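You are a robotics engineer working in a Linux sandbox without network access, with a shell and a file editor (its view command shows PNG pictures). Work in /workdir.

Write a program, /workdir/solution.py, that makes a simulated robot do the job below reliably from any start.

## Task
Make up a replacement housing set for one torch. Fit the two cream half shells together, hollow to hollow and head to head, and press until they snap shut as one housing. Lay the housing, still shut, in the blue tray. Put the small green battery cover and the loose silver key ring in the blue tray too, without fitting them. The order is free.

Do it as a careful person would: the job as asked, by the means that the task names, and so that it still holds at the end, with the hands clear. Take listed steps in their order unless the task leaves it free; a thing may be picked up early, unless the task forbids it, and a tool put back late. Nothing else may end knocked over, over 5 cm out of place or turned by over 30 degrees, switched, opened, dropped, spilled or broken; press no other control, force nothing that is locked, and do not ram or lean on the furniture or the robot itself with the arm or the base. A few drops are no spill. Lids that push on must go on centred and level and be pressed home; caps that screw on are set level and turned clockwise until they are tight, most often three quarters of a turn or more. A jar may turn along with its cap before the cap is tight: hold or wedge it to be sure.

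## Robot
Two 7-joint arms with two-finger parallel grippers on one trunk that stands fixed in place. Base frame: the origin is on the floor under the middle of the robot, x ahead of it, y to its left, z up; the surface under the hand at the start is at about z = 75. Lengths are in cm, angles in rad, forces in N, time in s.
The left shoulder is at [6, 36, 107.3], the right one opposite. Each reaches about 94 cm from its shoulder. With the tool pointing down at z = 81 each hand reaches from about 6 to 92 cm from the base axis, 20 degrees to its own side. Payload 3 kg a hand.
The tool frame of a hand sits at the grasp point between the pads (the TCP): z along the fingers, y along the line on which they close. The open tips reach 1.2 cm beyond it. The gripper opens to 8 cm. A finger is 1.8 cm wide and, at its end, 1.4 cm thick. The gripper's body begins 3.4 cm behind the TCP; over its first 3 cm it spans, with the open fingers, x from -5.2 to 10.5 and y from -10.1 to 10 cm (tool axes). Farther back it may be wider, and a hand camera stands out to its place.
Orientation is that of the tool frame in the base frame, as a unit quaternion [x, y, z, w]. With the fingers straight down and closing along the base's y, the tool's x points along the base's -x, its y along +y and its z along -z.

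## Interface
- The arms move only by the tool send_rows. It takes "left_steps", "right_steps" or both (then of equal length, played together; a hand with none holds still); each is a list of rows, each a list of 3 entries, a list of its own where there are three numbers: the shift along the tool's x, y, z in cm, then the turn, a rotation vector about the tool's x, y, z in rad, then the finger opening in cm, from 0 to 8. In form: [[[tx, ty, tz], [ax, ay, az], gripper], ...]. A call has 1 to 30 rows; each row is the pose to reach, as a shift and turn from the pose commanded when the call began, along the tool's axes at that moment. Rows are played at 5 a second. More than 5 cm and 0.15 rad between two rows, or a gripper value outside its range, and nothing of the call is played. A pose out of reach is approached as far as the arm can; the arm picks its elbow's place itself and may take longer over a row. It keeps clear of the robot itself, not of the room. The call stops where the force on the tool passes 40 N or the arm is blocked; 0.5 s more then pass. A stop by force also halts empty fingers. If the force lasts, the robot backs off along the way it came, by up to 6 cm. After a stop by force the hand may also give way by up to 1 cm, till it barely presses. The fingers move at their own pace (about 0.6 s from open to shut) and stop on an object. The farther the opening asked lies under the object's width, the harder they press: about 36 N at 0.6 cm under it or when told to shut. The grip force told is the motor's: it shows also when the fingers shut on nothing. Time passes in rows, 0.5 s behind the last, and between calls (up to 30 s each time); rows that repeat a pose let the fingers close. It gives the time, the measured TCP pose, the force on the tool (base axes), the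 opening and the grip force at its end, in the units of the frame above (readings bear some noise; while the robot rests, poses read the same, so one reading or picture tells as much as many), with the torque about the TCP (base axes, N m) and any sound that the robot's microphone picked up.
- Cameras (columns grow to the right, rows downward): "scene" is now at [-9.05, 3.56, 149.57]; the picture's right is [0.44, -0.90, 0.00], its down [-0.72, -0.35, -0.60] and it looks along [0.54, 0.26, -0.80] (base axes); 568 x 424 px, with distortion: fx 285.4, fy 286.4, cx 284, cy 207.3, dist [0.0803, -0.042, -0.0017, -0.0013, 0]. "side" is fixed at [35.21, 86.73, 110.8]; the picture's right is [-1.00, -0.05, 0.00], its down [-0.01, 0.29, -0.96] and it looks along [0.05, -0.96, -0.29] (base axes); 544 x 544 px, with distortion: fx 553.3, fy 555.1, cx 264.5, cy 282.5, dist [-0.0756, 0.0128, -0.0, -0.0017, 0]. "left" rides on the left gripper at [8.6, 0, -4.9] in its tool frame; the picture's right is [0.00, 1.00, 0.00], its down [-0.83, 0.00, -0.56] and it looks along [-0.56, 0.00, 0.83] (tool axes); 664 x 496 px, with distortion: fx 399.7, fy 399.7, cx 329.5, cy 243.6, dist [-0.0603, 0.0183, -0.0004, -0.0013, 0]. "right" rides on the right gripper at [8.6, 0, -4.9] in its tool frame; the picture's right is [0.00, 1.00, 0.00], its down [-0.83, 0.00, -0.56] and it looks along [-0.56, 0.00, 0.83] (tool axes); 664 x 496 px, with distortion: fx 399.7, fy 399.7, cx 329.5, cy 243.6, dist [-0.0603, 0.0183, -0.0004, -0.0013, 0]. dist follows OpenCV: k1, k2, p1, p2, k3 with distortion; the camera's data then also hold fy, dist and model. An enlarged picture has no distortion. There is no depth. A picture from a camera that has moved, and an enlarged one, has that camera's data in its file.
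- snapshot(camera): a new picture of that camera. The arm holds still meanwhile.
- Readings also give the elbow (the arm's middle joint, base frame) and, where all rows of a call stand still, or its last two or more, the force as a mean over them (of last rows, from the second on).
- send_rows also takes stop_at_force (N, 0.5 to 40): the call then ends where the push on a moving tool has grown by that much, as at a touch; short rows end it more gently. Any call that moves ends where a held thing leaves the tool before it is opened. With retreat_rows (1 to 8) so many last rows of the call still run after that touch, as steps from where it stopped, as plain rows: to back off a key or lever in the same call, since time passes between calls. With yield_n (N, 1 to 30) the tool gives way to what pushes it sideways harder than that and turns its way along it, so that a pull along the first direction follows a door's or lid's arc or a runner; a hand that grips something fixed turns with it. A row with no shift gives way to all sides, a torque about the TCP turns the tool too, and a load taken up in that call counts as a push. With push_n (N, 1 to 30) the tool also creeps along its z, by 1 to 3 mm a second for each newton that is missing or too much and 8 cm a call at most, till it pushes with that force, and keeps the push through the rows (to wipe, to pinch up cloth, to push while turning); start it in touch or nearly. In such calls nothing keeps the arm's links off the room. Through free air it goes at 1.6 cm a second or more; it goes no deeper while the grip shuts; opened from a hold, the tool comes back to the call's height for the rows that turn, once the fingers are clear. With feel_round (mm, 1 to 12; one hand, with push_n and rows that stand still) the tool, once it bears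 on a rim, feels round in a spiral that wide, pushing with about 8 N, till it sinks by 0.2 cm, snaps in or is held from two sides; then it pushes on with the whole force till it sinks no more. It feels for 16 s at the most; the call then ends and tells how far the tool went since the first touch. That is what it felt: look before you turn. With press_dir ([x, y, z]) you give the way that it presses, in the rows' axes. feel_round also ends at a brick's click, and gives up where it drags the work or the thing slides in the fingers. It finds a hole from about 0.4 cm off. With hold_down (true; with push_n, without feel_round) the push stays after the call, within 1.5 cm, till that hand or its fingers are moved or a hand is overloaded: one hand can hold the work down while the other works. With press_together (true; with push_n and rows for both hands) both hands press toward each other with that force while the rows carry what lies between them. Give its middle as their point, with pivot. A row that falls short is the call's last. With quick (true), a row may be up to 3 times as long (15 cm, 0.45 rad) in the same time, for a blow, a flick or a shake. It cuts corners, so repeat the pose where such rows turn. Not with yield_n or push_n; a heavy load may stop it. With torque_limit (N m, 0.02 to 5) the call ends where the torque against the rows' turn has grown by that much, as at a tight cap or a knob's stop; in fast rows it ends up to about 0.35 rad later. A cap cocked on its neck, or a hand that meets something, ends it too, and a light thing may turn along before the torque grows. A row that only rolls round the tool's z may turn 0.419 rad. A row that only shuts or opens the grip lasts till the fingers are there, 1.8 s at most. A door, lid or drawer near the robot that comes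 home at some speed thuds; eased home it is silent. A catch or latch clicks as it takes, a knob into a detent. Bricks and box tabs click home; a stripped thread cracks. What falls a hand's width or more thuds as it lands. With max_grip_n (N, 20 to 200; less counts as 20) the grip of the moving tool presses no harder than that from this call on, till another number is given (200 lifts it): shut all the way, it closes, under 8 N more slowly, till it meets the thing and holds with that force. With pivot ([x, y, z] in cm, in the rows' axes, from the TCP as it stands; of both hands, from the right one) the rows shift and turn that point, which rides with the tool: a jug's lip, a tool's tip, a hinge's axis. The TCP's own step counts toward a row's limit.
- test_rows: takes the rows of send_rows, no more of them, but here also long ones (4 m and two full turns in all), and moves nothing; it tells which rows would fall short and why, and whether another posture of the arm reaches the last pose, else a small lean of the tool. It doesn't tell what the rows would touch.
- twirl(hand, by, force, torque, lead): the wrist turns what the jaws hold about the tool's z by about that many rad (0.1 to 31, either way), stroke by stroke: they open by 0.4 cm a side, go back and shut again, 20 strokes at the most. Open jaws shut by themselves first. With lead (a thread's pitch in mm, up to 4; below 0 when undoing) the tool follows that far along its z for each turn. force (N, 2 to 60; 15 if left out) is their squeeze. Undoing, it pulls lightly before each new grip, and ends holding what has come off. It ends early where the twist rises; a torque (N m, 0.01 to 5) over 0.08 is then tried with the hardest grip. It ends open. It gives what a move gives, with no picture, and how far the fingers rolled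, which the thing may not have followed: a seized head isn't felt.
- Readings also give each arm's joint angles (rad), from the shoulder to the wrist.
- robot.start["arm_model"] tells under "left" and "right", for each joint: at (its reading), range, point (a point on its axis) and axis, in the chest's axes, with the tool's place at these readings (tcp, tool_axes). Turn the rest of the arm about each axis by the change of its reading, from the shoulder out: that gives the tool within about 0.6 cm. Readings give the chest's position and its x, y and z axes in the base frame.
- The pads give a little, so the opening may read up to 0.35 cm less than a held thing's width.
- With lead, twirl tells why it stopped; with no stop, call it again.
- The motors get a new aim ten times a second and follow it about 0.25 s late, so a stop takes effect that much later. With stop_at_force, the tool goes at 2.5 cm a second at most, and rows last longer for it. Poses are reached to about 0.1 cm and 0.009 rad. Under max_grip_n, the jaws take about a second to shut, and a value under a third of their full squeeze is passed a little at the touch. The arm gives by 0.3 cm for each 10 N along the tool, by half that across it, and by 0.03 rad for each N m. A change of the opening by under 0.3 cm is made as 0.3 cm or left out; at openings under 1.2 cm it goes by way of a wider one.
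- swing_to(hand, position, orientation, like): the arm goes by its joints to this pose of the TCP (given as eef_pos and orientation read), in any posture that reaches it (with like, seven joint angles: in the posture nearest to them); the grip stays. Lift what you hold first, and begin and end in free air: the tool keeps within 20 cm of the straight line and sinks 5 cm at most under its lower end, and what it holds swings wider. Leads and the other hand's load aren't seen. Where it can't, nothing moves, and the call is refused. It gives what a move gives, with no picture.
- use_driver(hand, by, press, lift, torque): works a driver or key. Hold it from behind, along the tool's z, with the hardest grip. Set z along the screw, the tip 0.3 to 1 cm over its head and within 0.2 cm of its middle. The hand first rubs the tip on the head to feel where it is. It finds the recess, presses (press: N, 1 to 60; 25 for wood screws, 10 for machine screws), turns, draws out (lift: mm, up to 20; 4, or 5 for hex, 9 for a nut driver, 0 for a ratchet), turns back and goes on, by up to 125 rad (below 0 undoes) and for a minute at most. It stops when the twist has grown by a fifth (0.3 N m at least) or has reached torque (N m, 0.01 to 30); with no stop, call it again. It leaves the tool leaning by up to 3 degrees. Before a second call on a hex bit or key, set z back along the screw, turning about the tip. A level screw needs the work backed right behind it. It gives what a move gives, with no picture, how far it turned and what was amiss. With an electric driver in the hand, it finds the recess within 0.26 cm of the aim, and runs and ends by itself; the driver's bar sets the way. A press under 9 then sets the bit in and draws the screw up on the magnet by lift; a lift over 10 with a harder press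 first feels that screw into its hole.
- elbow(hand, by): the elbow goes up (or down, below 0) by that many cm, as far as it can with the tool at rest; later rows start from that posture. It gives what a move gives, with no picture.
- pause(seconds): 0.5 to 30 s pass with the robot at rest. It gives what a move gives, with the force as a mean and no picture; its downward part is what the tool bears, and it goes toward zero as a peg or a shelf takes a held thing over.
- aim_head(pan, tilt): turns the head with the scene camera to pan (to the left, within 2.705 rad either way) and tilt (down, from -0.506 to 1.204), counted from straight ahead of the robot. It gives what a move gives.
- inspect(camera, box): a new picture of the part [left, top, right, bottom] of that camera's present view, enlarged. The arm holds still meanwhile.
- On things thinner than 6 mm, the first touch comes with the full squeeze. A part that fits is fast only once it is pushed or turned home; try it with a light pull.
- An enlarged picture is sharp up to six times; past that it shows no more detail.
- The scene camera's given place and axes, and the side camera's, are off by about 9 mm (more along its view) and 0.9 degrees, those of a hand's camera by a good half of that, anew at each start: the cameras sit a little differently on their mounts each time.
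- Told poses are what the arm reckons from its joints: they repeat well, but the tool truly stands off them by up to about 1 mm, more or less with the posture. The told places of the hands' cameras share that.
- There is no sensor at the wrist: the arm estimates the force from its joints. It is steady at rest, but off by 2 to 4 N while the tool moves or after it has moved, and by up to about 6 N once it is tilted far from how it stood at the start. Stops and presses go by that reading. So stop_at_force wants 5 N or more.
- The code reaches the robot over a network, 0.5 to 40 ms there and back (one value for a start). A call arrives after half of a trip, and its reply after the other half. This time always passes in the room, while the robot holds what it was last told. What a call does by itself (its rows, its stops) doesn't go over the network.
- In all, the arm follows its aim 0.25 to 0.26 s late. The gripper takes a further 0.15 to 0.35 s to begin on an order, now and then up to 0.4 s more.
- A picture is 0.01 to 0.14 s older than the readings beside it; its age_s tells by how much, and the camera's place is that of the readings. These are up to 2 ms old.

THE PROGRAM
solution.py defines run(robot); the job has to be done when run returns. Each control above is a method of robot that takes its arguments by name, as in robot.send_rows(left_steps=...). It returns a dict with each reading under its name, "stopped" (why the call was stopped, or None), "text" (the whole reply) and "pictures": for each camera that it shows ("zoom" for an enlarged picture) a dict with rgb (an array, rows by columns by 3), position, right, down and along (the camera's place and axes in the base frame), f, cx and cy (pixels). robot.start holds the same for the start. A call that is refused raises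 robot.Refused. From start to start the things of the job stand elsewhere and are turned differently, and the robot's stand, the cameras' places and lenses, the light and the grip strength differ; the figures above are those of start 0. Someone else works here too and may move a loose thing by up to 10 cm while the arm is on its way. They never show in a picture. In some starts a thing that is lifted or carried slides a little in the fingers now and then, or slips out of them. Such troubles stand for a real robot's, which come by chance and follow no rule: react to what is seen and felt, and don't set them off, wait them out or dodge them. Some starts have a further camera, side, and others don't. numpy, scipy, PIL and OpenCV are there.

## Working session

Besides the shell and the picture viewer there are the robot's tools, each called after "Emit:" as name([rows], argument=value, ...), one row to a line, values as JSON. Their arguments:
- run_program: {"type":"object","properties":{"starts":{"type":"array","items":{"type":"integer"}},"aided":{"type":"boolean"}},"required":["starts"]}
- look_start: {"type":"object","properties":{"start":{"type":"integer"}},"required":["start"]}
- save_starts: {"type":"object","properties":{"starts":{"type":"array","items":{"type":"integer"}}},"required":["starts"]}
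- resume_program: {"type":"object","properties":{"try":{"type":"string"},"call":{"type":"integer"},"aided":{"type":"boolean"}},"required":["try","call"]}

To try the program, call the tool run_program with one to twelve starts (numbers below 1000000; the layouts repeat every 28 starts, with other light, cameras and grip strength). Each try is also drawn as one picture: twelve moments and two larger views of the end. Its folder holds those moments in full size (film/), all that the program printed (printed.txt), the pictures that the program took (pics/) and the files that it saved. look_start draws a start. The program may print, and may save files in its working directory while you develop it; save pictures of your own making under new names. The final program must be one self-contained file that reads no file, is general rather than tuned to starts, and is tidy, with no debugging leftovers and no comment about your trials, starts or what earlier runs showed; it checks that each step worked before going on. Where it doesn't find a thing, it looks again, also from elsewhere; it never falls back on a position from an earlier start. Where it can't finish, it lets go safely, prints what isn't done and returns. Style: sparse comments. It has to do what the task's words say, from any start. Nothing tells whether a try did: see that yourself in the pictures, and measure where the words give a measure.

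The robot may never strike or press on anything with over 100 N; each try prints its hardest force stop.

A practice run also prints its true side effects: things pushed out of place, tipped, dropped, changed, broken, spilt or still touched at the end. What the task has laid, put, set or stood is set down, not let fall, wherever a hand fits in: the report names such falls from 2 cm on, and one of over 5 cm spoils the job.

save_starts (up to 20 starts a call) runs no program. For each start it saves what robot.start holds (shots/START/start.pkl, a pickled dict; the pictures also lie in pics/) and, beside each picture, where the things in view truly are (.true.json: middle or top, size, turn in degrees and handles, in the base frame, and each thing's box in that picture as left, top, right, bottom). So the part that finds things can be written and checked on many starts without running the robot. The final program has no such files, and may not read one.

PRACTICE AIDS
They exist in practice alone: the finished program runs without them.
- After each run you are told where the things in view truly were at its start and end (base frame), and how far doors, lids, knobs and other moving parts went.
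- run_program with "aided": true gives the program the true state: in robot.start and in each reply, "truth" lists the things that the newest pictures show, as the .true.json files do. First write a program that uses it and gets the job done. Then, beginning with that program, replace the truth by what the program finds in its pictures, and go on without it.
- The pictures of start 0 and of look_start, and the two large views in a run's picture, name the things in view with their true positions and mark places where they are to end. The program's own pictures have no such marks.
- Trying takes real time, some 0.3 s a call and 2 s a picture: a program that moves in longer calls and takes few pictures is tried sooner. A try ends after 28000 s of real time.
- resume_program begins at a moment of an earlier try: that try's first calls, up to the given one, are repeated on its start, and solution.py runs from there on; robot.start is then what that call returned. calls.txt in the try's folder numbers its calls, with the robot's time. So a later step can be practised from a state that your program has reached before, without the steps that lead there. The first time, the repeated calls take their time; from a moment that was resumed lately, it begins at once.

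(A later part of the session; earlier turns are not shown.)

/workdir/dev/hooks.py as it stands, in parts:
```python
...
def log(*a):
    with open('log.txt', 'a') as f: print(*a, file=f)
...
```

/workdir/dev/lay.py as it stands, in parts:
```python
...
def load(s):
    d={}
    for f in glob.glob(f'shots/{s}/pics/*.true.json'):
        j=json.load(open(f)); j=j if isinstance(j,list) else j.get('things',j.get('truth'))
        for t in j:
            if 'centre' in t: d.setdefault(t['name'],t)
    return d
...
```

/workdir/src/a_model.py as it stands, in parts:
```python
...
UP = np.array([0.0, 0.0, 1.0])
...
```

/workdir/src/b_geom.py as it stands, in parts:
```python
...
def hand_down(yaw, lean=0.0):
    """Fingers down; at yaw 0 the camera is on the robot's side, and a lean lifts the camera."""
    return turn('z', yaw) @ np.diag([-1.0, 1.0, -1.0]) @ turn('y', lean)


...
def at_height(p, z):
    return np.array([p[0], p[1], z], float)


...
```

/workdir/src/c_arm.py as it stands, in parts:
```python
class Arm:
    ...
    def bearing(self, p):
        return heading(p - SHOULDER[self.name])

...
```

```bash
cd /workdir; cat src/b_geom.py src/d_find.py
```

```text
def turn(axes, angles):
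    return Rot.from_euler(axes, angles).as_matrix()


def hand_down(yaw, lean=0.0):
    """Fingers down; at yaw 0 the camera is on the robot's side, and a lean lifts the camera."""
    return turn('z', yaw) @ np.diag([-1.0, 1.0, -1.0]) @ turn('y', lean)


def heading(v):
    return np.arctan2(v[1], v[0])


def along(yaw):
    return np.array([np.cos(yaw), np.sin(yaw), 0.0])


def wrap(a):
    return (a + np.pi) % (2 * np.pi) - np.pi


def at_height(p, z):
    return np.array([p[0], p[1], z], float)


def flat_distance(a, b):
    return np.linalg.norm(np.asarray(a)[..., :2] - np.asarray(b)[..., :2], axis=-1)


def box_distance(points, half, middle=(0, 0)):
    outside = abs(points[..., :2] - middle) - half
    return np.linalg.norm(np.maximum(outside, 0), axis=-1) + np.minimum(outside.max(-1), 0)


def angle_between(a, b):
    return Rot.from_matrix(a.T @ b).magnitude()


def colour_cast(rgb):
    """The camera's gain in each colour, from the dark film of the bench."""
    pixels = rgb.reshape(-1, 3) + 0.5
    low, high = np.percentile(pixels[:, 1], [15, 45])
    dark = pixels[(pixels[:, 1] >= low) & (pixels[:, 1] <= high)]
    return np.clip(np.median(dark / dark[:, 1:2], axis=0) / BENCH_HUE, 0.88, 1.12)


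class View:
    """A picture with its camera; mount is the camera's shift and turn from its told place."""

    def __init__(self, pic, mount, cast):
        rgb = np.float32(pic['rgb'])
        self.rgb = np.minimum(rgb / np.where(rgb > 250, 1, cast), 255).astype(np.float32)
        self.told = np.array(pic['position'], float)
        u, _, vt = np.linalg.svd(np.array([pic['right'], pic['down'], pic['along']], float).T)
        self.told_axes = u @ vt
        self.K = np.array([[pic['f'], 0, pic['cx']], [0, pic.get('fy', pic['f']), pic['cy']], [0, 0, 1.0]])
        self.dist = np.array(pic.get('dist', np.zeros(5)), float)
        self.clear = np.ones(self.rgb.shape[:2], np.uint8)
        self.remount(mount)

    def remount(self, mount):
        self.c = self.told + self.told_axes @ mount[:3]
        self.R = self.told_axes @ Rot.from_rotvec(mount[3:6]).as_matrix()

    def project(self, points):
        q = (np.asarray(points, float) - self.c) @ self.R
        z = np.maximum(q[..., 2], 1e-3)
        x, y = q[..., 0] / z, q[..., 1] / z
        k1, k2, p1, p2, k3 = self.dist
        r2 = np.minimum(x * x + y * y, 2.0)
        g = 1 + r2 * (k1 + r2 * (k2 + r2 * k3))
        u = x * g + 2 * p1 * x * y + p2 * (r2 + 2 * x * x)
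        v = y * g + p1 * (r2 + 2 * y * y) + 2 * p2 * x * y
        return np.stack([self.K[0, 0] * u + self.K[0, 2], self.K[1, 1] * v + self.K[1, 2]], -1)

    def on_plane(self, uv, z):
        uv = np.asarray(uv, float).reshape(-1, 1, 2)
        n = cv2.undistortPointsIter(uv, self.K, self.dist, None, None, (3, 20, 1e-6)).reshape(-1, 2)
        d = np.c_[n, np.ones(len(n))] @ self.R.T
        return self.c + d * ((z - self.c[2]) / np.minimum(d[:, 2], -1e-3))[:, None]

    def scale(self, point):
        return self.K[0, 0] / np.linalg.norm(point - self.c)

    def inside(self, uv, margin=2):
        h, w = self.rgb.shape[:2]
        return ((uv > margin) & (uv < [w - 1 - margin, h - 1 - margin])).all(-1)

    def sample(self, points, image):
        uv = self.project(points).astype(np.float32)
        return cv2.remap(image, uv[..., 0], uv[..., 1], cv2.INTER_LINEAR), self.inside(uv)

    def hide_hand(self, hand, gap, loaded):
        inner, wide = (0, 2.0) if loaded else (gap / 2 - 0.25, 1.3)
        tip = 2.8 if loaded else 1.5
        profile = [(inner, tip), (gap / 2 + 1.7, 1.5), (gap / 2 + 2.9, -2.0), (gap / 2 + 2.9, -3.4), (inner, -3.4)]
        for side in (-1, 1):
            corners = hand.place([(x, side * y, z) for x in (-wide, wide) for y, z in profile])
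            cv2.fillConvexPoly(self.clear, cv2.convexHull(self.project(corners).astype(np.int32)), 0)

    def plan(self, z, step, centre=None, half=None):
        """The picture drawn onto a level plane: grid, colours, and where it was seen."""
        if centre is None:
            centre = self.on_plane(self.K[:2, 2], z)[0]
            half = min(0.9 * np.linalg.norm(centre - self.c), 40)
        grid = plane_grid(centre, half, step, z)
        blur = 0.4 * step * self.scale(at_height(centre, z))
        rgb, seen = self.sample(grid, cv2.GaussianBlur(self.rgb, (0, 0), blur))
        steep = flat_distance(grid, self.c) < 1.8 * (self.c[2] - z)
        return grid, rgb, seen & steep & (self.sample(grid, self.clear)[0] > 0)


def plane_grid(centre, half, step, z):
    a = np.arange(-half, half + step / 2, step)
    x, y = np.meshgrid(centre[0] + a, centre[1] + a, indexing='ij')
    return np.dstack([x, y, np.full_like(x, z)])


def disc(radius):
    return cv2.getStructuringElement(cv2.MORPH_ELLIPSE, (2 * int(round(radius)) + 1,) * 2)


def grow(mask, radius):
    return cv2.dilate(mask.astype(np.uint8), disc(radius)) > 0


def bench_print(view):
    """The bench's lettering, free of gloss, and a mask of what is not bench."""
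    r, g, b = cv2.split(view.rgb)
    other = (view.rgb.min(2) > 150) | (g > 175) | (g - r > 22) | (b - r > 50) | (r - g > 90) | (view.clear == 0)
    return r - b, grow(other, 3).astype(np.float32)


def match_print(a, b, centre, z, search, step=0.07, win=20):
    grid = plane_grid(centre, 18, step, z)
    maps = []
    for view in (a, b):
        ink, other = bench_print(view)
        image, seen = view.sample(grid, ink)
        image = cv2.GaussianBlur(image, (0, 0), 1.0)
        near = np.linalg.norm(grid - view.c, axis=2) < 45
        maps.append((image - cv2.GaussianBlur(image, (0, 0), 7), seen & near & (view.sample(grid, other)[0] < 0.01)))
    (first, free_a), (second, free_b) = maps
    s = int(search / step)
    e = win + s + 1
    usable = np.zeros(first.shape, np.uint8)
    usable[e:-e, e:-e] = cv2.erode((free_a & free_b).astype(np.uint8), np.ones((2 * win + 1,) * 2))[e:-e, e:-e]
    corners = cv2.goodFeaturesToTrack(first, 80, 0.05, 16, mask=usable, blockSize=15)
    found = []
    for x, y in [] if corners is None else corners.reshape(-1, 2).astype(int):
        m = cv2.matchTemplate(second[y - win - s:y + win + s + 1, x - win - s:x + win + s + 1],
                              first[y - win:y + win + 1, x - win:x + win + 1], cv2.TM_CCOEFF_NORMED)
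        _, top, _, (i, j) = cv2.minMaxLoc(m)
        if top < 0.8 or not (0 < i < 2 * s and 0 < j < 2 * s):
            continue
        n = m[j - 1:j + 2, i - 1:i + 2].astype(float)
        mixed = (n[2, 2] + n[0, 0] - n[2, 0] - n[0, 2]) / 4
        bend = np.array([[n[2, 1] - 2 * top + n[0, 1], mixed], [mixed, n[1, 2] - 2 * top + n[1, 0]]])
        d = -np.linalg.pinv(bend) @ [(n[2, 1] - n[0, 1]) / 2, (n[1, 2] - n[1, 0]) / 2]
        if abs(d).max() < 1:
            shift = step * np.array([j - s + d[0], i - s + d[1], 0])
            found.append(np.r_[a.project(grid[y, x]), b.project(grid[y, x] + shift)])
    return np.array(found).reshape(-1, 4)


def calibrate(views, bench):
    """The mount and bench height at which all views of the lettering agree, and the number of matches."""
    guess = np.r_[np.zeros(6), bench]
    spread = np.array([0.5, 0.5, 0.5, 0.01, 0.01, 0.01, 0.3])
    x, count = guess, 0
    for search in (1.8, 0.35):
        for view in views:
            view.remount(x)
        spots = [view.on_plane(view.K[:2, 2] - [0, 30], x[6])[0] for view in views]
        pairs = [(views[i], views[j], match_print(views[i], views[j], (spots[i] + spots[j]) / 2, x[6], search))
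                 for i, j in itertools.combinations(range(len(views)), 2) if flat_distance(spots[i], spots[j]) < 24]
        pairs = [pair for pair in pairs if len(pair[2]) > 3]

        def misfit(x):
            for view in views:
                view.remount(x)
            gaps = [(a.on_plane(m[:, :2], x[6]) - b.on_plane(m[:, 2:], x[6]))[:, :2].ravel() for a, b, m in pairs]
            return np.concatenate(gaps + [0.02 * (x - guess) / spread])

        x = least_squares(misfit, x, loss='soft_l1', f_scale=0.02, x_scale=spread).x
        count = np.sum(abs(misfit(x)[:-7]) < 0.05) // 2
    return x[:6], x[6], count


def silhouette(view, mesh, count=240):
    """Vertices on the outline of a mesh in a view, with the outward normals in the picture."""
    uv = view.project(mesh)
    flat = uv.reshape(-1, 2)
    q = (uv - flat.min(0)) * 300 / np.ptp(flat, axis=0).max() + 10
    mask = np.zeros((320, 320), np.uint8)
    c = (q[::2, ::2] * 16).round().astype(np.int32)
    for quad in np.stack([c[:-1, :-1], c[1:, :-1], c[1:, 1:], c[:-1, 1:]], 2).reshape(-1, 4, 2):
        cv2.fillConvexPoly(mask, quad, 255, 8, 4)
    border = max(cv2.findContours(mask, cv2.RETR_EXTERNAL, cv2.CHAIN_APPROX_NONE)[0], key=len)[:, 0].astype(float)
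    tangent = sum(np.roll(border, -d, 0) - np.roll(border, d, 0) for d in (2, 3, 4, 5))
    normal = np.c_[-tangent[:, 1], tangent[:, 0]] / (np.linalg.norm(tangent, axis=1)[:, None] + 1e-9)
    pick = np.linspace(0, len(border) - 1, count).astype(int)
    border, normal, q = border[pick], normal[pick], q.reshape(-1, 2)
    distance, near = cKDTree(q).query(border, 12)
    outward = np.einsum('ijk,ik->ij', q[near] - border[:, None], normal)
    best = np.arange(count), (outward - 0.02 * distance ** 2).argmax(1)
    keep = (distance[best] < 4) & (outward[best] > -1.5)
    index, first = np.unique(near[best][keep], return_index=True)
    return index, normal[keep][first]


def rim(view, mesh):
    """As silhouette, for the rim of a shell that lies hollow up."""
    ids = np.arange(mesh[..., 0].size).reshape(mesh.shape[:2])[:-2]
    index = np.r_[ids[::-1, 0], ids[:, -1]]
    uv = view.project(mesh.reshape(-1, 3)[index])
    tangent = np.gradient(uv, axis=0)
    normal = np.c_[-tangent[:, 1], tangent[:, 0]] / (np.linalg.norm(tangent, axis=1)[:, None] + 1e-9)
    return index, normal * np.sign(np.sum(normal * (uv - uv.mean(0))))


def walls(view, mesh):
    """As silhouette, for a box given by the points along its foot and along its top."""
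    foot, top = mesh
    run = np.roll(top, -1, 0) - np.roll(top, 1, 0)
    outward = np.cross(run / np.linalg.norm(run, axis=1)[:, None], UP)
    index = np.arange(len(top)) + len(top) * (np.sum((view.c - top) * np.cross(run, top - foot), 1) < 0)
    points = mesh.reshape(-1, 3)[index]
    uv = view.project(points)
    tangent = view.project(points + 0.01 * run) - uv
    normal = np.c_[-tangent[:, 1], tangent[:, 0]] / (np.linalg.norm(tangent, axis=1)[:, None] + 1e-9)
    return index, normal * np.sign(np.sum(normal * (view.project(points + 0.01 * outward) - uv), 1))[:, None]


def find_edges(image, uv, normal, reach):
    """Offset along each normal to the image's steepest fall, and the height of that fall."""
    s = np.arange(-int(reach) - 3, int(reach) + 4)
    lines = (uv[:, None] + s[None, :, None] * normal[:, None]).astype(np.float32)
    values = cv2.remap(image, lines[..., 0], lines[..., 1], cv2.INTER_LINEAR, borderMode=cv2.BORDER_REPLICATE)
    fall, s = values[:, :-2] - values[:, 2:], s[1:-1]
    i, j = np.arange(len(fall)), (fall * np.exp(-0.5 * (s / (1.2 * reach)) ** 2))[:, 1:-1].argmax(1) + 1
    a, b, c = fall[i, j - 1], fall[i, j], fall[i, j + 1]
    return s[j] + np.clip(0.5 * (a - c) / np.minimum(a - 2 * b + c, -1e-3), -1, 1), b


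class Pose:
    def __init__(self, R, t, score=0.0):
        self.R, self.t, self.score = R, np.array(t, float), score

    def place(self, points):
        return np.asarray(points, float) @ self.R.T + self.t

    def local(self, points):
        return (np.asarray(points, float) - self.t) @ self.R

    def __matmul__(self, other):
        return Pose(self.R @ other.R, self.place(other.t), other.score)

    def inverse(self):
        return Pose(self.R.T, -self.R.T @ self.t)


def fit_pose(view, mesh, guess, spread, edge=silhouette, hidden=None, tint=CREAM, reaches=FINE):
    """Draws the mesh's outline onto the pictures' edges; the score is the share of it that fits.

    spread: how far the guess may be off in x, y, z and about the part's own axes.
    """
    R, t, score = guess.R, guess.t, 0.0
    image = cv2.GaussianBlur(view.rgb @ np.float32(tint), (0, 0), 1.0)
    plain = away_from_notches(mesh).ravel()
    stiffness = np.diag((0.05 / np.array(spread, float)) ** 2)
    for reach in reaches:
        world = mesh @ R.T + t
        index, normal = edge(view, world)
        points = world.reshape(-1, 3)[index]
        clear, inside = view.sample(points[None], view.clear)
        use = plain[index] & inside[0] & (clear[0] > 0)
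        if hidden is not None:
            use &= ~hidden(points)
        if use.sum() < 20:
            return Pose(R, t)
        points, normal, scale = points[use], normal[use], view.scale(t)
        uv = view.project(points)
        e, strength = find_edges(image, uv, normal, max(reach * scale, 1.5))
        slope = np.stack([((view.project(points + 0.01 * a) - uv) * normal).sum(1) for a in np.eye(3)], 1)
        slope, e = slope / (0.01 * scale), e / scale
        J = np.c_[slope, np.cross(points - t, slope) @ R]
        drift = np.r_[t - guess.t, Rot.from_matrix(guess.R.T @ R).as_rotvec()]
        x = np.zeros(6)
        for _ in range(5):
            w = np.clip(strength / 12, 0, 1) / (1 + ((e - J @ x) / (reach / 3)) ** 2)
            x = np.linalg.solve(J.T @ (J * w[:, None]) + stiffness, J.T @ (w * e) - stiffness @ drift)
        t, R = t + x[:3], R @ Rot.from_rotvec(x[3:]).as_matrix()
        score = np.mean((abs(e - J @ x) < 0.6 * reach) & (strength > 5))
    return Pose(R, t, score)



def peaks(score, least, apart):
    top = (score > least) & (score >= cv2.dilate(score, disc(apart)))
    found = []
    for cell in sorted(zip(*np.nonzero(top)), key=lambda cell: -score[cell]):
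        if all(np.hypot(cell[0] - i, cell[1] - j) > apart for i, j in found):
            found.append(cell)
    return found


def match_shape(grid, member, outlines, band, turns, least):
    """Poses at which a shape is filled with member and the band around it is free of it."""
    step = grid[1, 0, 0] - grid[0, 0, 0]
    n = int((np.linalg.norm(outlines[0][:, :2], axis=1).max() + band) / step) + 1
    scores = []
    for R in turns:
        shape = np.zeros((2 * n + 1,) * 2, np.uint8)
        corners = [(((o @ R.T)[:, 1::-1] / step + n) * 16).astype(np.int32) for o in outlines]
        inside = cv2.fillPoly(shape, corners, 1, shift=4) > 0
        around = grow(inside, band / step) & ~inside
        kernel = inside / inside.sum() - around / around.sum()
        scores.append(cv2.filter2D(np.float32(member), -1, kernel, borderType=cv2.BORDER_CONSTANT))
    scores = np.array(scores)
    best = scores.max(0)
    return [Pose(turns[scores[:, i, j].argmax()], grid[i, j], best[i, j]) for i, j in peaks(best, least, 2.0 / step)]


def find_shells(view, bench):
    """Cream half shells or housings; the white torches have the same shape but no cream in their shading."""
    grid, rgb, seen = view.plan(bench + 0.7, 0.2)
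    r, g, b = cv2.split(rgb)
    white = np.where(seen, rgb.min(2), 0)
    lit = (white - cv2.morphologyEx(white, cv2.MORPH_OPEN, disc(10)) > 30) & (g > 150)
    cream = (g > 110) & (b < 0.88 * g)
    member = seen & (r > 0.92 * g) & (r < 1.16 * g) & (b < 1.08 * g) & (lit | cream)
    turns = [turn('ZX', [yaw, roll]) for yaw in np.arange(36) * np.pi / 18 for roll in (0, np.pi)]
    found = match_shape(grid, member, [SHELL_OUTLINE, HANDLE_HOLE], 0.4, turns, 0.42)
    for pose in found:
        body = member & (box_distance(pose.local(grid), (3.1, 1.5)) < 0)
        pose.score -= 8 * max(np.percentile((b / (g + 1))[body], 12) - 0.85, 0)
    return [pose for pose in found if pose.score > 0.42]


def find_covers(view, bench, **where):
    step = 0.04 if where else 0.12
    grid, rgb, seen = view.plan(bench + 0.3, step, **where)
    r, g, b = cv2.split(rgb)
    green = seen & (g > 80) & np.where(g > 245, r < 0.9 * g, (r < 0.8 * g) & (b < 0.88 * g))
    count, labels, stats, _ = cv2.connectedComponentsWithStats(green.astype(np.uint8))
    found = []
    for k in 1 + np.flatnonzero(stats[1:, cv2.CC_STAT_AREA] * step ** 2 > 1.5):
        points = grid[labels == k]
        spread, axes = np.linalg.eigh(np.cov(points[:, :2].T))
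        width, length = np.sqrt(12 * spread)
        if 2.8 < length < 4.3 and 0.5 < width < 2.0 and len(points) * step ** 2 > 0.88 * length * width:
            found.append(Pose(turn('z', heading(axes[:, 1])), at_height(points.mean(0), bench), 1 - abs(length - 3.5)))
    return found


def find_rings(view, bench, shells, **where):
    """Silver rings, with x along the chain. A ring beside a white torch scores below zero."""
    step = 0.04 if where else 0.09
    grid, rgb, seen = view.plan(bench + 0.15, step, **where)
    white = cv2.GaussianBlur(np.where(seen, rgb.min(2), 0), (0, 0), 0.06 / step)
    padded, n = np.pad(white, 50), len(white)

    def at(radius, a):
        i, j = np.round(50 + radius / step * along(a)[:2]).astype(int)
        return padded[i:i + n, j:j + n]

    ridges = [at(RING_RADIUS, a) - np.maximum(at(RING_RADIUS - 0.36, a), at(RING_RADIUS + 0.36, a))
              for a in np.arange(24) * np.pi / 12]
    score = sum(np.clip(ridge / 30, -0.5, 1) for ridge in ridges) / 24
    bulk = cv2.morphologyEx(white, cv2.MORPH_OPEN, disc(0.8 / step))
    sharp = bulk - cv2.erode(np.where(seen, bulk, 255), disc(0.4 / step)) > 55
    torches = grid[(bulk > 130) & sharp & ~grow(rgb[..., 0] < 0.8 * rgb[..., 1] - 20, 0.3 / step)]
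    for shell in shells:
        torches = torches[flat_distance(torches, shell.t) > 4.2]
    found = []
    for cell in peaks(score, 0.6, 1.5 / step):
        near = flat_distance(grid, grid[cell])
        centre = np.average(grid[near < 0.25], axis=0, weights=np.maximum(score[near < 0.25] - 0.7 * score[cell], 0))
        beside = (near > 1.5) & (near < 2.3)
        d = grid[beside] - centre
        chain = np.sum(np.maximum(white - bulk - 25, 0)[beside] * np.exp(2j * np.arctan2(d[:, 1], d[:, 0])))
        attached = np.sum(flat_distance(torches, centre) < 4.4) * step ** 2 > 0.1
        found.append(Pose(turn('z', np.angle(chain) / 2), at_height(centre, bench), -1 if attached else score[cell]))
    return found


def fit_tray(view, guess):
    return fit_pose(view, TRAY, guess, [3, 3, 0.01, 0.001, 0.001, 0.3], walls, tint=BLUE, reaches=(1.5, 1, 0.6, 0.4))


def blue(rgb):
    r, g, b = cv2.split(rgb)
    return (b > 1.2 * g) & (b > r + 45)


def tray_stands(view, tray, contents):
    """Whether a view, however little it shows of the tray, agrees with the tray's pose."""
    grid, rgb, seen = view.plan(tray.t[2] + TRAY_HEIGHT, 0.25)
    down = (grid - view.c) * TRAY_HEIGHT / (view.c[2] - grid[..., 2:])
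    outside = np.min([box_distance(tray.local(grid + s * down), TRAY_OUTSIDE) for s in (0, 0.5, 1)], axis=0)
    bare = (rgb[..., 2] - rgb[..., 0] < 0.3 * rgb[..., 2]) & (rgb[..., 1] < 125)
    for thing in contents:
        bare &= flat_distance(grid + 0.7 * down, thing.t) > 4.5
    wrong = seen & np.where(outside < 0, bare, blue(rgb)) & (abs(outside) > 0.6)
    return cv2.erode(wrong.astype(np.uint8), disc(1)).sum() < 20


def find_trays(view, bench):
    grid, rgb, seen = view.plan(bench + TRAY_HEIGHT, 0.4)
    turns = turn('z', np.arange(24)[:, None] * np.pi / 24)
    found = match_shape(grid, seen * (blue(rgb) - 0.4), [box_outline(TRAY_OUTSIDE)], 1.5, turns, 0.5)
    trays = [fit_tray(view, Pose(pose.R, at_height(pose.t, bench))) for pose in found[:1]]
    return [Pose(tray.R, tray.t, tray.score * found[0].score) for tray in trays if tray.score > 0.6]


def find_press(views, bench):
    """Points along the edge of the largest teal patch."""
    grid = plane_grid((65, 0), 50, 0.5, bench + 2)
    teal = np.zeros(grid.shape[:2], np.uint8)
    for view in views:
        _, rgb, seen = view.plan(bench + 2, 0.5, (65, 0), 50)
        r, g, b = cv2.split(rgb)
        here = seen & (g > 1.2 * r + 6) & (b > 0.97 * g) & (b < 1.28 * g) & (g < 150)
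        teal |= cv2.morphologyEx(here.astype(np.uint8), cv2.MORPH_OPEN, disc(2))
    patches = cv2.findContours(teal, cv2.RETR_EXTERNAL, cv2.CHAIN_APPROX_NONE)[0]
    j, i = max(patches, key=cv2.contourArea, default=np.zeros((0, 1, 2), int))[::2, 0].T
    return grid[i, j]


def fit_dome(view, guess, reaches=FINE):
    return fit_pose(view, UPPER, guess, [1, 1, 0.02, 0.002, 0.002, 0.3], reaches=reaches)


def fit_cup(view, mesh, guess):
    """A half that lies hollow up shows either its rim or, where that is lit, its outer wall."""
    fits = [fit_pose(view, mesh, guess, [1, 1, 0.03, 0.01, 0.005, 0.3], edge, tint=tint, reaches=COARSE)
            for edge, tint in ((rim, BRIGHT), (silhouette, CREAM))]
    return max(fits, key=lambda fit: fit.score)


def looks_hollow(view, pose):
    """A hollow shows a bright rim round a shaded inside; a dome is darkest at its edge."""
    edge = SHELL_OUTLINE[::2] * [1, 1, 0]
    inward = np.maximum(edge, -1.7) * [1, 0, 0] + [0, -0.15, 0] - edge
    inward /= np.linalg.norm(inward, axis=1)[:, None]
    outer, inner = view.sample(pose.place([edge + 0.1 * inward, edge + 0.4 * inward]), view.rgb[..., 2].copy())[0]
    return np.median(outer - inner) > 6


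def shell_fits(view, guess, floor):
    """Fits for each way that a half may lie: at rest first, then propped up on something."""
    level, spot = turn('z', heading(guess.R[:, 0])), at_height(guess.t, floor)
    mirror = np.outer([1, -1, 1], [1, 1, -1])
    yield 'upper', False, fit_dome(view, Pose(level, spot), COARSE)
    for roll, height in CUP_RESTS:
        cup = turn('YX', [CUP_PITCH, roll])
        yield 'lower', True, fit_cup(view, LOWER, Pose(level @ cup, spot + height * UP))
        yield 'upper', True, fit_cup(view, UPPER, Pose(level @ (cup * mirror), spot + height * UP))
    for roll, height in ((0, 0.5), (0, 1.3), (0.6, 0.9), (-0.6, 0.9), (np.pi, 1.8), (2.4, 1.5), (-2.4, 1.5)):
        fit = fit_pose(view, UPPER, Pose(level @ turn('x', roll), spot + height * UP), [1, 1, 0.4, 0.3, 0.2, 0.3],
                       reaches=COARSE)
        yield 'upper', fit.R[2, 2] < 0, Pose(fit.R, fit.t, fit.score - 0.15)


def fit_shell(view, guess, floor):
    """Tells which half lies at a place, and gives its pose."""
    best = None, Pose(guess.R, guess.t, 0.55)
    for name, hollow, fit in shell_fits(view, guess, floor):
        log('    ', name, hollow, looks_hollow(view, fit), round(float(fit.score), 2))
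        if fit.score > best[1].score and hollow == looks_hollow(view, fit):
            best = name, fit
        if best[1].score > 0.9:
            break
    return best
```

```bash
cd /workdir; sed -n 62,80p runs/024_start0/trace.txt | cut -c1-260; sed -n 135,160p runs/024_start0/trace.txt | cut -c1-260
```

```text
81 145.5 [ 54.7 -29.7  79.7] [ 0.05  0.51  0.08  2.64  0.02 -0.57 -3.21] 3.76 [0.1 0.2 0.7]
82 147.3 [ 54.6 -29.7  84.8] [ 0.05  0.32  0.07  2.7   0.01 -0.44 -3.18] 3.76 [ 0.7 -1.2 -1. ]
83 148.4 [ 54.7 -29.7  84.7] [ 0.05  0.32  0.07  2.7   0.01 -0.44 -3.18] 4.48 [ 0.6 -1.  -0.9]
84 149.1 [ 54.7 -29.7  84.9] [ 0.05  0.31  0.07  2.7   0.01 -0.44 -3.18] 4.48 [ 0.8 -0.5 -0.6]
85 150.7 [ 54.7 -29.7  85. ] [ 0.05  0.31  0.07  2.7   0.01 -0.44 -3.18] 7.96 [ 0.8 -0.5 -0.6]
86 154.6 [ 54.2 -29.2  87.8] [ 1.63  0.89 -1.35  2.37  0.86  0.79 -2.05] 7.96 [-0.9 -0.2  1.7]
89 159.2 [ 56.6 -29.3  84.7] [ 0.9   0.67 -0.82  1.96  0.43  1.24 -3.53] 4.96 [ 0.  -0.4 -0.6]
90 160.8 [ 56.6 -29.3  78.6] [ 0.75  0.73 -0.63  1.95  0.42  1.11 -3.51] 4.96 [-0.6 -1.3 -2.4]
91 162.3 [ 56.6 -29.4  76.6] [ 0.73  0.77 -0.61  1.94  0.44  1.08 -3.51] 4.96 [-0.6 -1.  -1.3]
92 165.7 [ 56.6 -29.4  76.6] [ 0.73  0.77 -0.61  1.94  0.44  1.08 -3.51] 3.08 [-0.2 -1.  -0.8]
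93 167.1 [ 56.5 -29.3  78.9] [ 0.59  0.5  -0.42  2.26  0.38  0.56 -3.5 ] 3.08 [-0.3 -0.6 -0.6]
94 168.5 [ 56.7 -29.3  80.3] [-0.1   0.45  0.3   2.53  0.43 -0.24 -3.66] 3.08 [ 2.1 -0.7  0.8]
95 169.7 [ 56.6 -29.3  80.4] [-0.14  0.54  0.26  2.6   0.05 -0.58 -3.38] 3.08 [ 0.7 -1.4  0. ] right hand out of reach, approached as far as the arm can: row 3 (row 3: joint 6 at its end (1 is at the shoul
96 170.4 [ 56.6 -29.2  80.5] [-0.11  0.53  0.22  2.6   0.02 -0.57 -3.35] 3.08 [-0.1 -1.1  0.4] right hand out of reach, approached as far as the arm can: row 1 (row 1: joint 6 at its end (1 is at the shoul
97 171.1 [ 56.7 -29.4  80.6] [-0.12  0.52  0.22  2.6   0.02 -0.57 -3.35] 3.08 [ 0.  -1.2  0.4] right hand out of reach, approached as far as the arm can: row 1 (row 1: joint 6 at its end (1 is at the shoul
98 172.1 [ 56.8 -29.3  80.1] [-0.11  0.54  0.22  2.59  0.02 -0.58 -3.35] 3.08 [-0.6 -0.4 -0.1] right hand out of reach, approached as far as the arm can: row 2 (row 2: joint 6 at its end (1 is at the shoul
99 173.0 [ 56.8 -29.3  79.8] [-0.07  0.55  0.16  2.58 -0.04 -0.56 -3.29] 3.08 [-0.2  0.3  0.1] right hand out of reach, approached as far as the arm can: row 2 (row 2: joint 6 at its end (1 is at the shoul
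100 174.3 [ 56.8 -29.3  79.7] [-0.07  0.55  0.16  2.58 -0.04 -0.56 -3.28] 3.08 [-0.3  0.1  0.4] right hand out of reach, approached as far as the arm can: row 2 (row 2: joint 6 at its end (1 is at the shoul stopped in row 3 (right hand): the force on the tool 
101 176.2 [ 56.8 -29.3  79.7] [-0.07  0.55  0.16  2.58 -0.04 -0.56 -3.28] 3.76 [-0.8  0.4  0.7]
177 315.3 [41.6 -9.8 88.9] [ 0.37 -0.    0.21  2.71 -0.69  0.21 -2.01] 7.96 [-1.  -1.7 -0.3]
178 317.9 [ 40.1 -34.3  94.9] [ 0.27 -0.45 -0.25  2.87 -0.17  0.71 -2.43] 7.96 [ 1.  -0.4 -0.7]
180 320.1 [ 50.3 -39.8 102.1] [-0.16 -0.39  0.04  2.78 -0.83  0.29 -1.97] 7.96 [-0.4 -1.7  0.8]
182 322.9 [ 68.1 -15.5 100.3] [ 0.07  0.26  0.27  2.05 -0.7   0.52 -2.02] 7.96 [-0.8 -0.2  0.2]
184 325.3 [55.6  1.8 98. ] [ 0.32  0.22  0.35  2.17 -1.05  0.46 -1.67] 7.96 [-0.2 -1.2  0.5]
186 327.9 [ 38.2  21.8 106.5] [ 0.75  0.45  0.54  1.55 -0.68  1.37 -1.15] 7.96 [1.6 1.2 1.4]
188 330.7 [ 31.9   7.7 102.3] [ 0.69  0.22  0.46  1.91 -0.3   1.51 -0.35] 7.96 [ 0.6 -1.6  1.9]
190 335.7 [ 53.1 -17.3 106.1] [ 0.2   0.08 -0.01  2.01  0.5   1.43  0.83] 7.96 [ 1.4 -0.2 -1. ]
192 347.4 [ 61.6 -30.2  87.9] [ 0.13  0.42 -0.08  1.98  0.23  1.01  0.43] 7.96 [ 1.   1.4 -1.2]
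195 352.9 [ 60.9 -29.3  87.8] [ 0.09  0.32  0.09  2.18 -0.51  0.72 -1.1 ] 7.96 [-0.9 -0.7 -0.1]
198 356.3 [42.3 -9.1 87.8] [ 0.39  0.19  0.28  2.35 -0.2   0.9  -0.23] 7.96 [ 0.6 -0.7 -1.1]
201 361.2 [41.4 -9.6 87.9] [ 0.27  0.04  0.29  2.69 -0.8   0.2  -1.92] 7.96 [ 0.9 -0.7 -0.3]
204 362.5 [41.4 -9.6 87.9] [ 0.27  0.04  0.29  2.69 -0.8   0.2  -1.92] 7.96 [ 0.8 -0.8 -0.5]
205 363.2 [41.4 -9.6 87.9] [ 0.27  0.04  0.29  2.69 -0.8   0.2  -1.92] 7.96 [ 0.9 -1.  -0.3]
206 364.4 [41.4 -9.6 87.9] [ 0.27  0.04  0.29  2.69 -0.8   0.2  -1.92] 7.96 [ 0.8 -0.9 -0.5]
207 367.5 [ 62.2 -27.6  87.8] [ 0.13  0.34  0.06  2.17 -0.53  0.65 -1.3 ] 7.96 [-0.9 -0.2  1.1]
209 372.3 [ 63.1 -28.4  87.8] [ 0.19  0.48 -0.09  1.88  0.17  1.07  0.27] 7.96 [-0.7 -0.1 -1.7]
211 373.3 [ 63.  -28.4  89. ] [ 0.19  0.46 -0.09  1.88  0.16  1.09  0.28] 7.96 [-0.1 -0.4 -2.7]
212 375.4 [ 48.4 -25.   99.1] [ 0.22  0.13 -0.02  2.08  0.12  1.52  0.15] 7.96 [-0.7  0.7 -1.7]
214 378.8 [ 60.3 -24.8  96.5] [ 0.25  0.28  0.07  1.96 -0.42  1.2  -0.76] 7.96 [-0.9 -0.7  1.6]
216 381.8 [53.4 -7.6 95.9] [ 0.38  0.23  0.16  2.05 -0.03  1.02  0.06] 7.96 [-0.3  0.2 -0.7]
218 384.6 [ 41.7  18.4 104. ] [0.69 0.5  0.3  1.46 0.07 1.42 0.81] 7.96 [-1.  -0.1 -1.6]
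220 386.4 [ 43.1  17.8 104.8] [ 0.74  0.35  0.26  1.67 -0.1   1.14  0.88] 7.96 [-0.1 -0.2 -0.6]
222 392.0 [38.9  0.9 96. ] [ 0.64  0.08  0.38  2.3  -0.74  1.03 -0.9 ] 7.96 [-1.   0.6  1.4]
224 403.7 [ 63.9 -29.   88. ] [ 0.18  0.48 -0.01  1.87 -0.18  1.05 -0.43] 7.96 [-1.6  0.9 -0.9]
226 408.4 [ 62.8 -29.2  87.9] [-0.18  0.32  0.26  2.3  -0.61  0.29 -2.28] 7.96 [ 0.1 -0.8  1. ]
```

```bash
cd /workdir; cat dev/mk.sh; cat > dev/s2.py <<'EOF'

def run(robot):
    arm = Arm(robot, 'right')
    for j in robot.start['arm_model']['right']['joints'] if 'joints' in robot.start['arm_model']['right'] else []: log(j['range'])
    for spot in [(38,-30),(45,-38),(52,-25),(45,-15),(52,-40),(40,-5)]:
        for off in (-1.57,-1.0,0,0.8,1.57,2.2,3.14):
            p = at_height(spot, 76.65); yaw = arm.bearing(p)+off
            path = arm.path(p+8*UP, hand_down(yaw), 100)[::4] + [(p, hand_down(yaw,-0.47))] + [(p+h*UP, hand_down(yaw,l)) for l,h in ((0,2),(0.5,3),(0.9,3.6),(1.2,3.8),(1.45,3.8))]
            path.append((path[-1][0]-7*path[-1][1][:,2], path[-1][1]))
            rows = [[(arm.R.T@(q-arm.p)).tolist(), Rot.from_matrix(arm.R.T@Q).as_rotvec().tolist(), 5] for q,Q in path]
            try:
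                r = robot.test_rows(right_steps=rows); log(spot, off, len(rows), r['text'][:150].replace('\n',' '))
            except Exception as e: log(spot, off, 'ERR', e)
EOF
sh dev/mk.sh dev/s2.py; sed -n 24,40p runs/024_start0/trace.txt | cut -c1-200
```

```text
cd /workdir; cat src/[a-e]_*.py dev/hooks.py "$@" > solution.py; python3 -m py_compile solution.py
39 65.6 [47.9  2.  76.4] [ 0.74  0.6  -0.    2.13  0.02  0.42  0.71] 6.24 [-0.1  0.2 -0.5]
40 67.5 [47.9  2.  77.8] [ 0.74  0.56 -0.    2.14  0.02  0.44  0.71] 6.24 [ 0.3  1.1 -0.1]
41 69.6 [ 49.8 -28.   84.1] [ 0.29  0.17 -0.1   2.58  0.05  0.39  0.14] 6.24 [-1.3  1.2  0.3]
42 74.4 [ 50. -28.  84.] [-0.11  0.18  0.27  2.57 -0.14  0.39 -2.47] 6.24 [ 0.3  0.8 -2.6]
43 75.5 [ 50. -28.  84.] [-0.18  0.19  0.33  2.57 -0.16  0.41 -2.85] 6.24 [-1.1 -1.6 -0.5]
44 79.7 [ 50.  -28.   82.4] [-0.72  0.35  0.85  2.71 -2.86  0.88 -0.36] 6.24 [ 0.7 -1.9  2.1] right hand out of reach, approached as far as the arm can: row 9 (row 9: joint 5 at its end (1 is at the s
45 82.9 [ 50.  -28.   81.5] [ 0.59  0.52 -0.19  2.76 -2.73  1.58  0.14] 6.24 [-0.4 -2.1  3.3]
46 84.8 [ 50.  -28.   81.5] [ 0.59  0.52 -0.19  2.76 -2.73  1.58  0.14] 7.96 [-0.3 -2.1  3.3]
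47 86.0 [ 50.  -28.1  89.4] [ 0.6   0.17 -0.26  2.88 -2.81  1.39  0.  ] 7.96 [ 1.6 -1.7  2. ]
48 90.1 [ 50.  -28.   89.6] [ 0.44  0.02 -0.26  2.57  0.02  0.55 -2.98] 7.96 [-0.1  1.1  0. ]
49 91.9 [ 50.8 -28.1  87.8] [ 0.46  0.07 -0.33  2.72 -0.35  0.05 -2.68] 7.96 [ 0.7 -1.4  0. ]
52 95.7 [ 47.1 -28.2  83.2] [ 0.52  0.15 -0.31  2.66  0.15  0.34 -1.55] 4.96 [ 0.1  0.5 -0.6]
53 98.8 [ 47.1 -28.2  76.7] [ 0.41  0.37 -0.16  2.62  0.31  0.17 -1.67] 4.96 [-0.1  0.   0.3]
54 101.6 [ 47.1 -28.3  76.3] [ 0.4   0.38 -0.14  2.61  0.31  0.16 -1.68] 4.96 [-0.9  0.5 -0.1] stopped in row 11 (right hand): the force on the tool changed by as much as was asked; the commanded pose
55 102.5 [ 47.1 -28.3  76.4] [ 0.4   0.38 -0.15  2.61  0.31  0.16 -1.68] 4.96 [-1.2 -0.2 -0.4]
56 105.6 [ 47.1 -28.3  76.4] [ 0.4   0.38 -0.15  2.61  0.31  0.16 -1.68] 3.04 [-1.2 -0.3 -0.1]
57 107.6 [ 47.1 -28.2  77.9] [ 0.43  0.33 -0.18  2.63  0.28  0.2  -1.65] 3.04 [-1.6  0.1 -0.7]
```

Emit:
run_program(starts=[0], aided=true)

```text
start 0: the program ran to its end; ended at 2 s after 42 calls; force stops 0; side effects: none; picture: runs/025_start0/film.png
truly, at the start (base frame, cm): lower shell middle [42.2, -9.7, 75.7], turned 148.0 degrees; blue parts tray top [37.8, 18.3, 75.3], turned -134.0 degrees; battery cover middle [59.9, -0.7, 75.2], turned -172.0 degrees; blue parts tray middle [37.8, 18.3, 77.0], turned -134.0 degrees; key ring middle [55.2, -6.7, 75.1], turned 157.0 degrees; press lever middle [63.9, 31.2, 100.2], turned to -0.0 degrees (shut 0.0, open 100.0); press ram middle [69.0, 27.0, 91.0], slid to -0.0 (shut 0.0, open 5.2); screw jar middle [56.0, 46.0, 78.0], turned 90.0 degrees; torch button middle [63.0, 41.2, 76.4], slid to -0.0 (shut 0.0, open 0.1); torch middle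 [64.0, 42.0, 76.2], turned 159.0 degrees; tester power slider middle [80.3, 44.9, 81.7], slid to 0.0 (shut 0.0, open 1.0); light module middle [68.4, -16.1, 75.7], turned -131.0 degrees; light module middle [68.1, -22.0, 75.5], turned -96.0 degrees; light tester middle [86.0, 42.0, 78.1], turned 90.0 degrees; mating upper half middle [47.8, 2.0, 75.7], turned 90.0 degrees; light module middle [71.6, -17.7, 75.7], turned -106.0 degrees
truly, at the end (base frame, cm): lower shell middle [42.2, -9.7, 75.7], turned 148.0 degrees; blue parts tray top [37.8, 18.3, 75.3], turned -134.0 degrees; battery cover middle [59.9, -0.7, 75.2], turned -172.0 degrees; blue parts tray middle [37.8, 18.3, 77.0], turned -134.0 degrees; key ring middle [55.2, -6.7, 75.1], turned 157.0 degrees; press lever middle [63.9, 31.2, 100.2], turned to -0.0 degrees (shut 0.0, open 100.0); press ram middle [69.0, 27.0, 91.0], slid to -0.0 (shut 0.0, open 5.2); screw jar middle [56.0, 46.0, 78.0], turned 90.0 degrees; torch button middle [63.0, 41.2, 76.4], slid to -0.0 (shut 0.0, open 0.1); torch middle [64.0, 42.0, 76.2], turned 159.0 degrees; tester power slider middle [80.3, 44.9, 81.7], slid to 0.0 (shut 0.0, open 1.0); light module middle [68.4, -16.1, 75.7], turned -131.0 degrees; light module middle [68.1, -22.0, 75.5], turned -96.0 degrees; light tester middle [86.0, 42.0, 78.1], turned 90.0 degrees; mating upper half middle [47.8, 2.0, 75.7], turned 90.0 degrees; light module middle [71.6, -17.7, 75.7], turned -106.0 degrees
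truly, parts that move: press lever turns from 0 (shut) to 100 (open) degrees: -0 at the start, -0 to -0 on the way, -0 at the end; press ram slides from 0 (shut) to 52 (open) mm: -0 at the start, -0 to -0 on the way, -0 at the end; torch button slides from 0 (shut) to 1 (open) mm: -0 at the start, -0 to -0 on the way, -0 at the end; tester power slider slides from 0 (shut) to 10 (open) mm: 0 at the start, 0 to 0 on the way, 0 at the end
```

```bash
cd /workdir; cut -c1-130 runs/025_start0/log.txt; python3 -c "
import pickle;s=pickle.load(open('shots/0/start.pkl','rb'));m=s['arm_model']['right'];print(m.keys() if hasattr(m,'keys') else m)
for k,v in m.items(): print(k, v if k!='joints' else [j['range'] for j in v])" | cut -c1-400
```

```text
(38, -30) -1.57 10 every row is in reach
(38, -30) -1.0 9 every row is in reach
(38, -30) 0 8 every row is in reach
(38, -30) 0.8 9 every row is in reach
(38, -30) 1.57 11 every row is in reach
(38, -30) 2.2 12 every row is in reach
(38, -30) 3.14 14 right hand would fall short: row 7, 8, 9, 10, 11, 12, 13, 14 (row 7: joint 7 at its end (1 is at the shoulder); 
(45, -38) -1.57 11 every row is in reach
(45, -38) -1.0 9 every row is in reach
(45, -38) 0 8 every row is in reach
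(45, -38) 0.8 9 every row is in reach
(45, -38) 1.57 10 every row is in reach
(45, -38) 2.2 11 every row is in reach
(45, -38) 3.14 13 right hand would fall short: row 10, 11, 12, 13 (row 10: joint 5 at its end (1 is at the shoulder); short by 0.1
(52, -25) -1.57 10 every row is in reach
(52, -25) -1.0 9 every row is in reach
(52, -25) 0 8 right hand would fall short: row 8 (row 8: the arm is stretched; short by 3.5 cm and 0.0 rad; no clear posture reach
(52, -25) 0.8 9 every row is in reach
(52, -25) 1.57 11 every row is in reach
(52, -25) 2.2 12 every row is in reach
(52, -25) 3.14 14 right hand would fall short: row 7, 8, 9, 10, 12, 13, 14 (row 7: joint 7 at its end (1 is at the shoulder); shor
(45, -15) -1.57 9 every row is in reach
(45, -15) -1.0 8 every row is in reach
(45, -15) 0 8 right hand would fall short: row 8 (row 8: the arm is stretched; short by 0.4 cm and 0.0 rad; no clear posture reach
(45, -15) 0.8 10 every row is in reach
(45, -15) 1.57 11 every row is in reach
(45, -15) 2.2 12 every row is in reach
(45, -15) 3.14 14 right hand would fall short: row 7, 8, 9, 10, 12, 13, 14 (row 7: joint 7 at its end (1 is at the shoulder); shor
(52, -40) -1.57 11 every row is in reach
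(52, -40) -1.0 10 every row is in reach
(52, -40) 0 8 right hand would fall short: row 8 (row 8: the arm is stretched; short by 2.3 cm and 0.0 rad; no clear posture reach
(52, -40) 0.8 9 every row is in reach
(52, -40) 1.57 10 every row is in reach
(52, -40) 2.2 11 every row is in reach
(52, -40) 3.14 13 right hand would fall short: row 11, 12, 13 (row 11: joint 5 at its end (1 is at the shoulder); short by 0.2 cm 
(40, -5) -1.57 9 every row is in reach
(40, -5) -1.0 8 every row is in reach
(40, -5) 0 9 right hand would fall short: row 9 (row 9: the arm is stretched; short by 2.1 cm and 0.0 rad; no clear posture reache
(40, -5) 0.8 10 every row is in reach
(40, -5) 1.57 12 every row is in reach
(40, -5) 2.2 13 every row is in reach
(40, -5) 3.14 15 right hand would fall short: row 7, 8, 9, 10, 11, 13, 14, 15 (row 7: joint 7 at its end (1 is at the shoulder); s
dict_keys(['at', 'range', 'point', 'axis', 'slides', 'tcp', 'tool_axes'])
at [0.33214, -0.03316, 0.10315, 2.056, 0.00384, 1.11823, 0.43389]
range [[-2.86234, 2.86234], [-1.72788, 1.72788], [-2.86234, 2.86234], [0.10472, 3.03687], [-2.86234, 2.86234], [-0.57596, 3.12414], [-3.64774, 2.07694]]
point [[6.0, -36.0, 0.0], [6.0, -36.0, 0.0], [5.01, -36.34, 31.58], [12.48, -32.86, 31.86], [47.09, -16.81, 22.5], [47.09, -16.81, 22.5], [55.08, -13.11, 11.8]]
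axis [[0.0, 0.0, 1.0], [-0.3261, 0.9453, 0.0], [-0.0314, -0.0108, 0.9994], [-0.4216, 0.9068, -0.0034], [0.8163, 0.3779, -0.4369], [-0.4201, 0.9075, 0.0001], [0.0003, 0.0002, -1.0]]
slides [False, False, False, False, False, False, False]
tcp [55.08, -13.11, 1.8]
tool_axes [[-1.0, 0.0004, -0.0003], [0.0004, 1.0, 0.0002], [0.0003, 0.0002, -1.0]]
```

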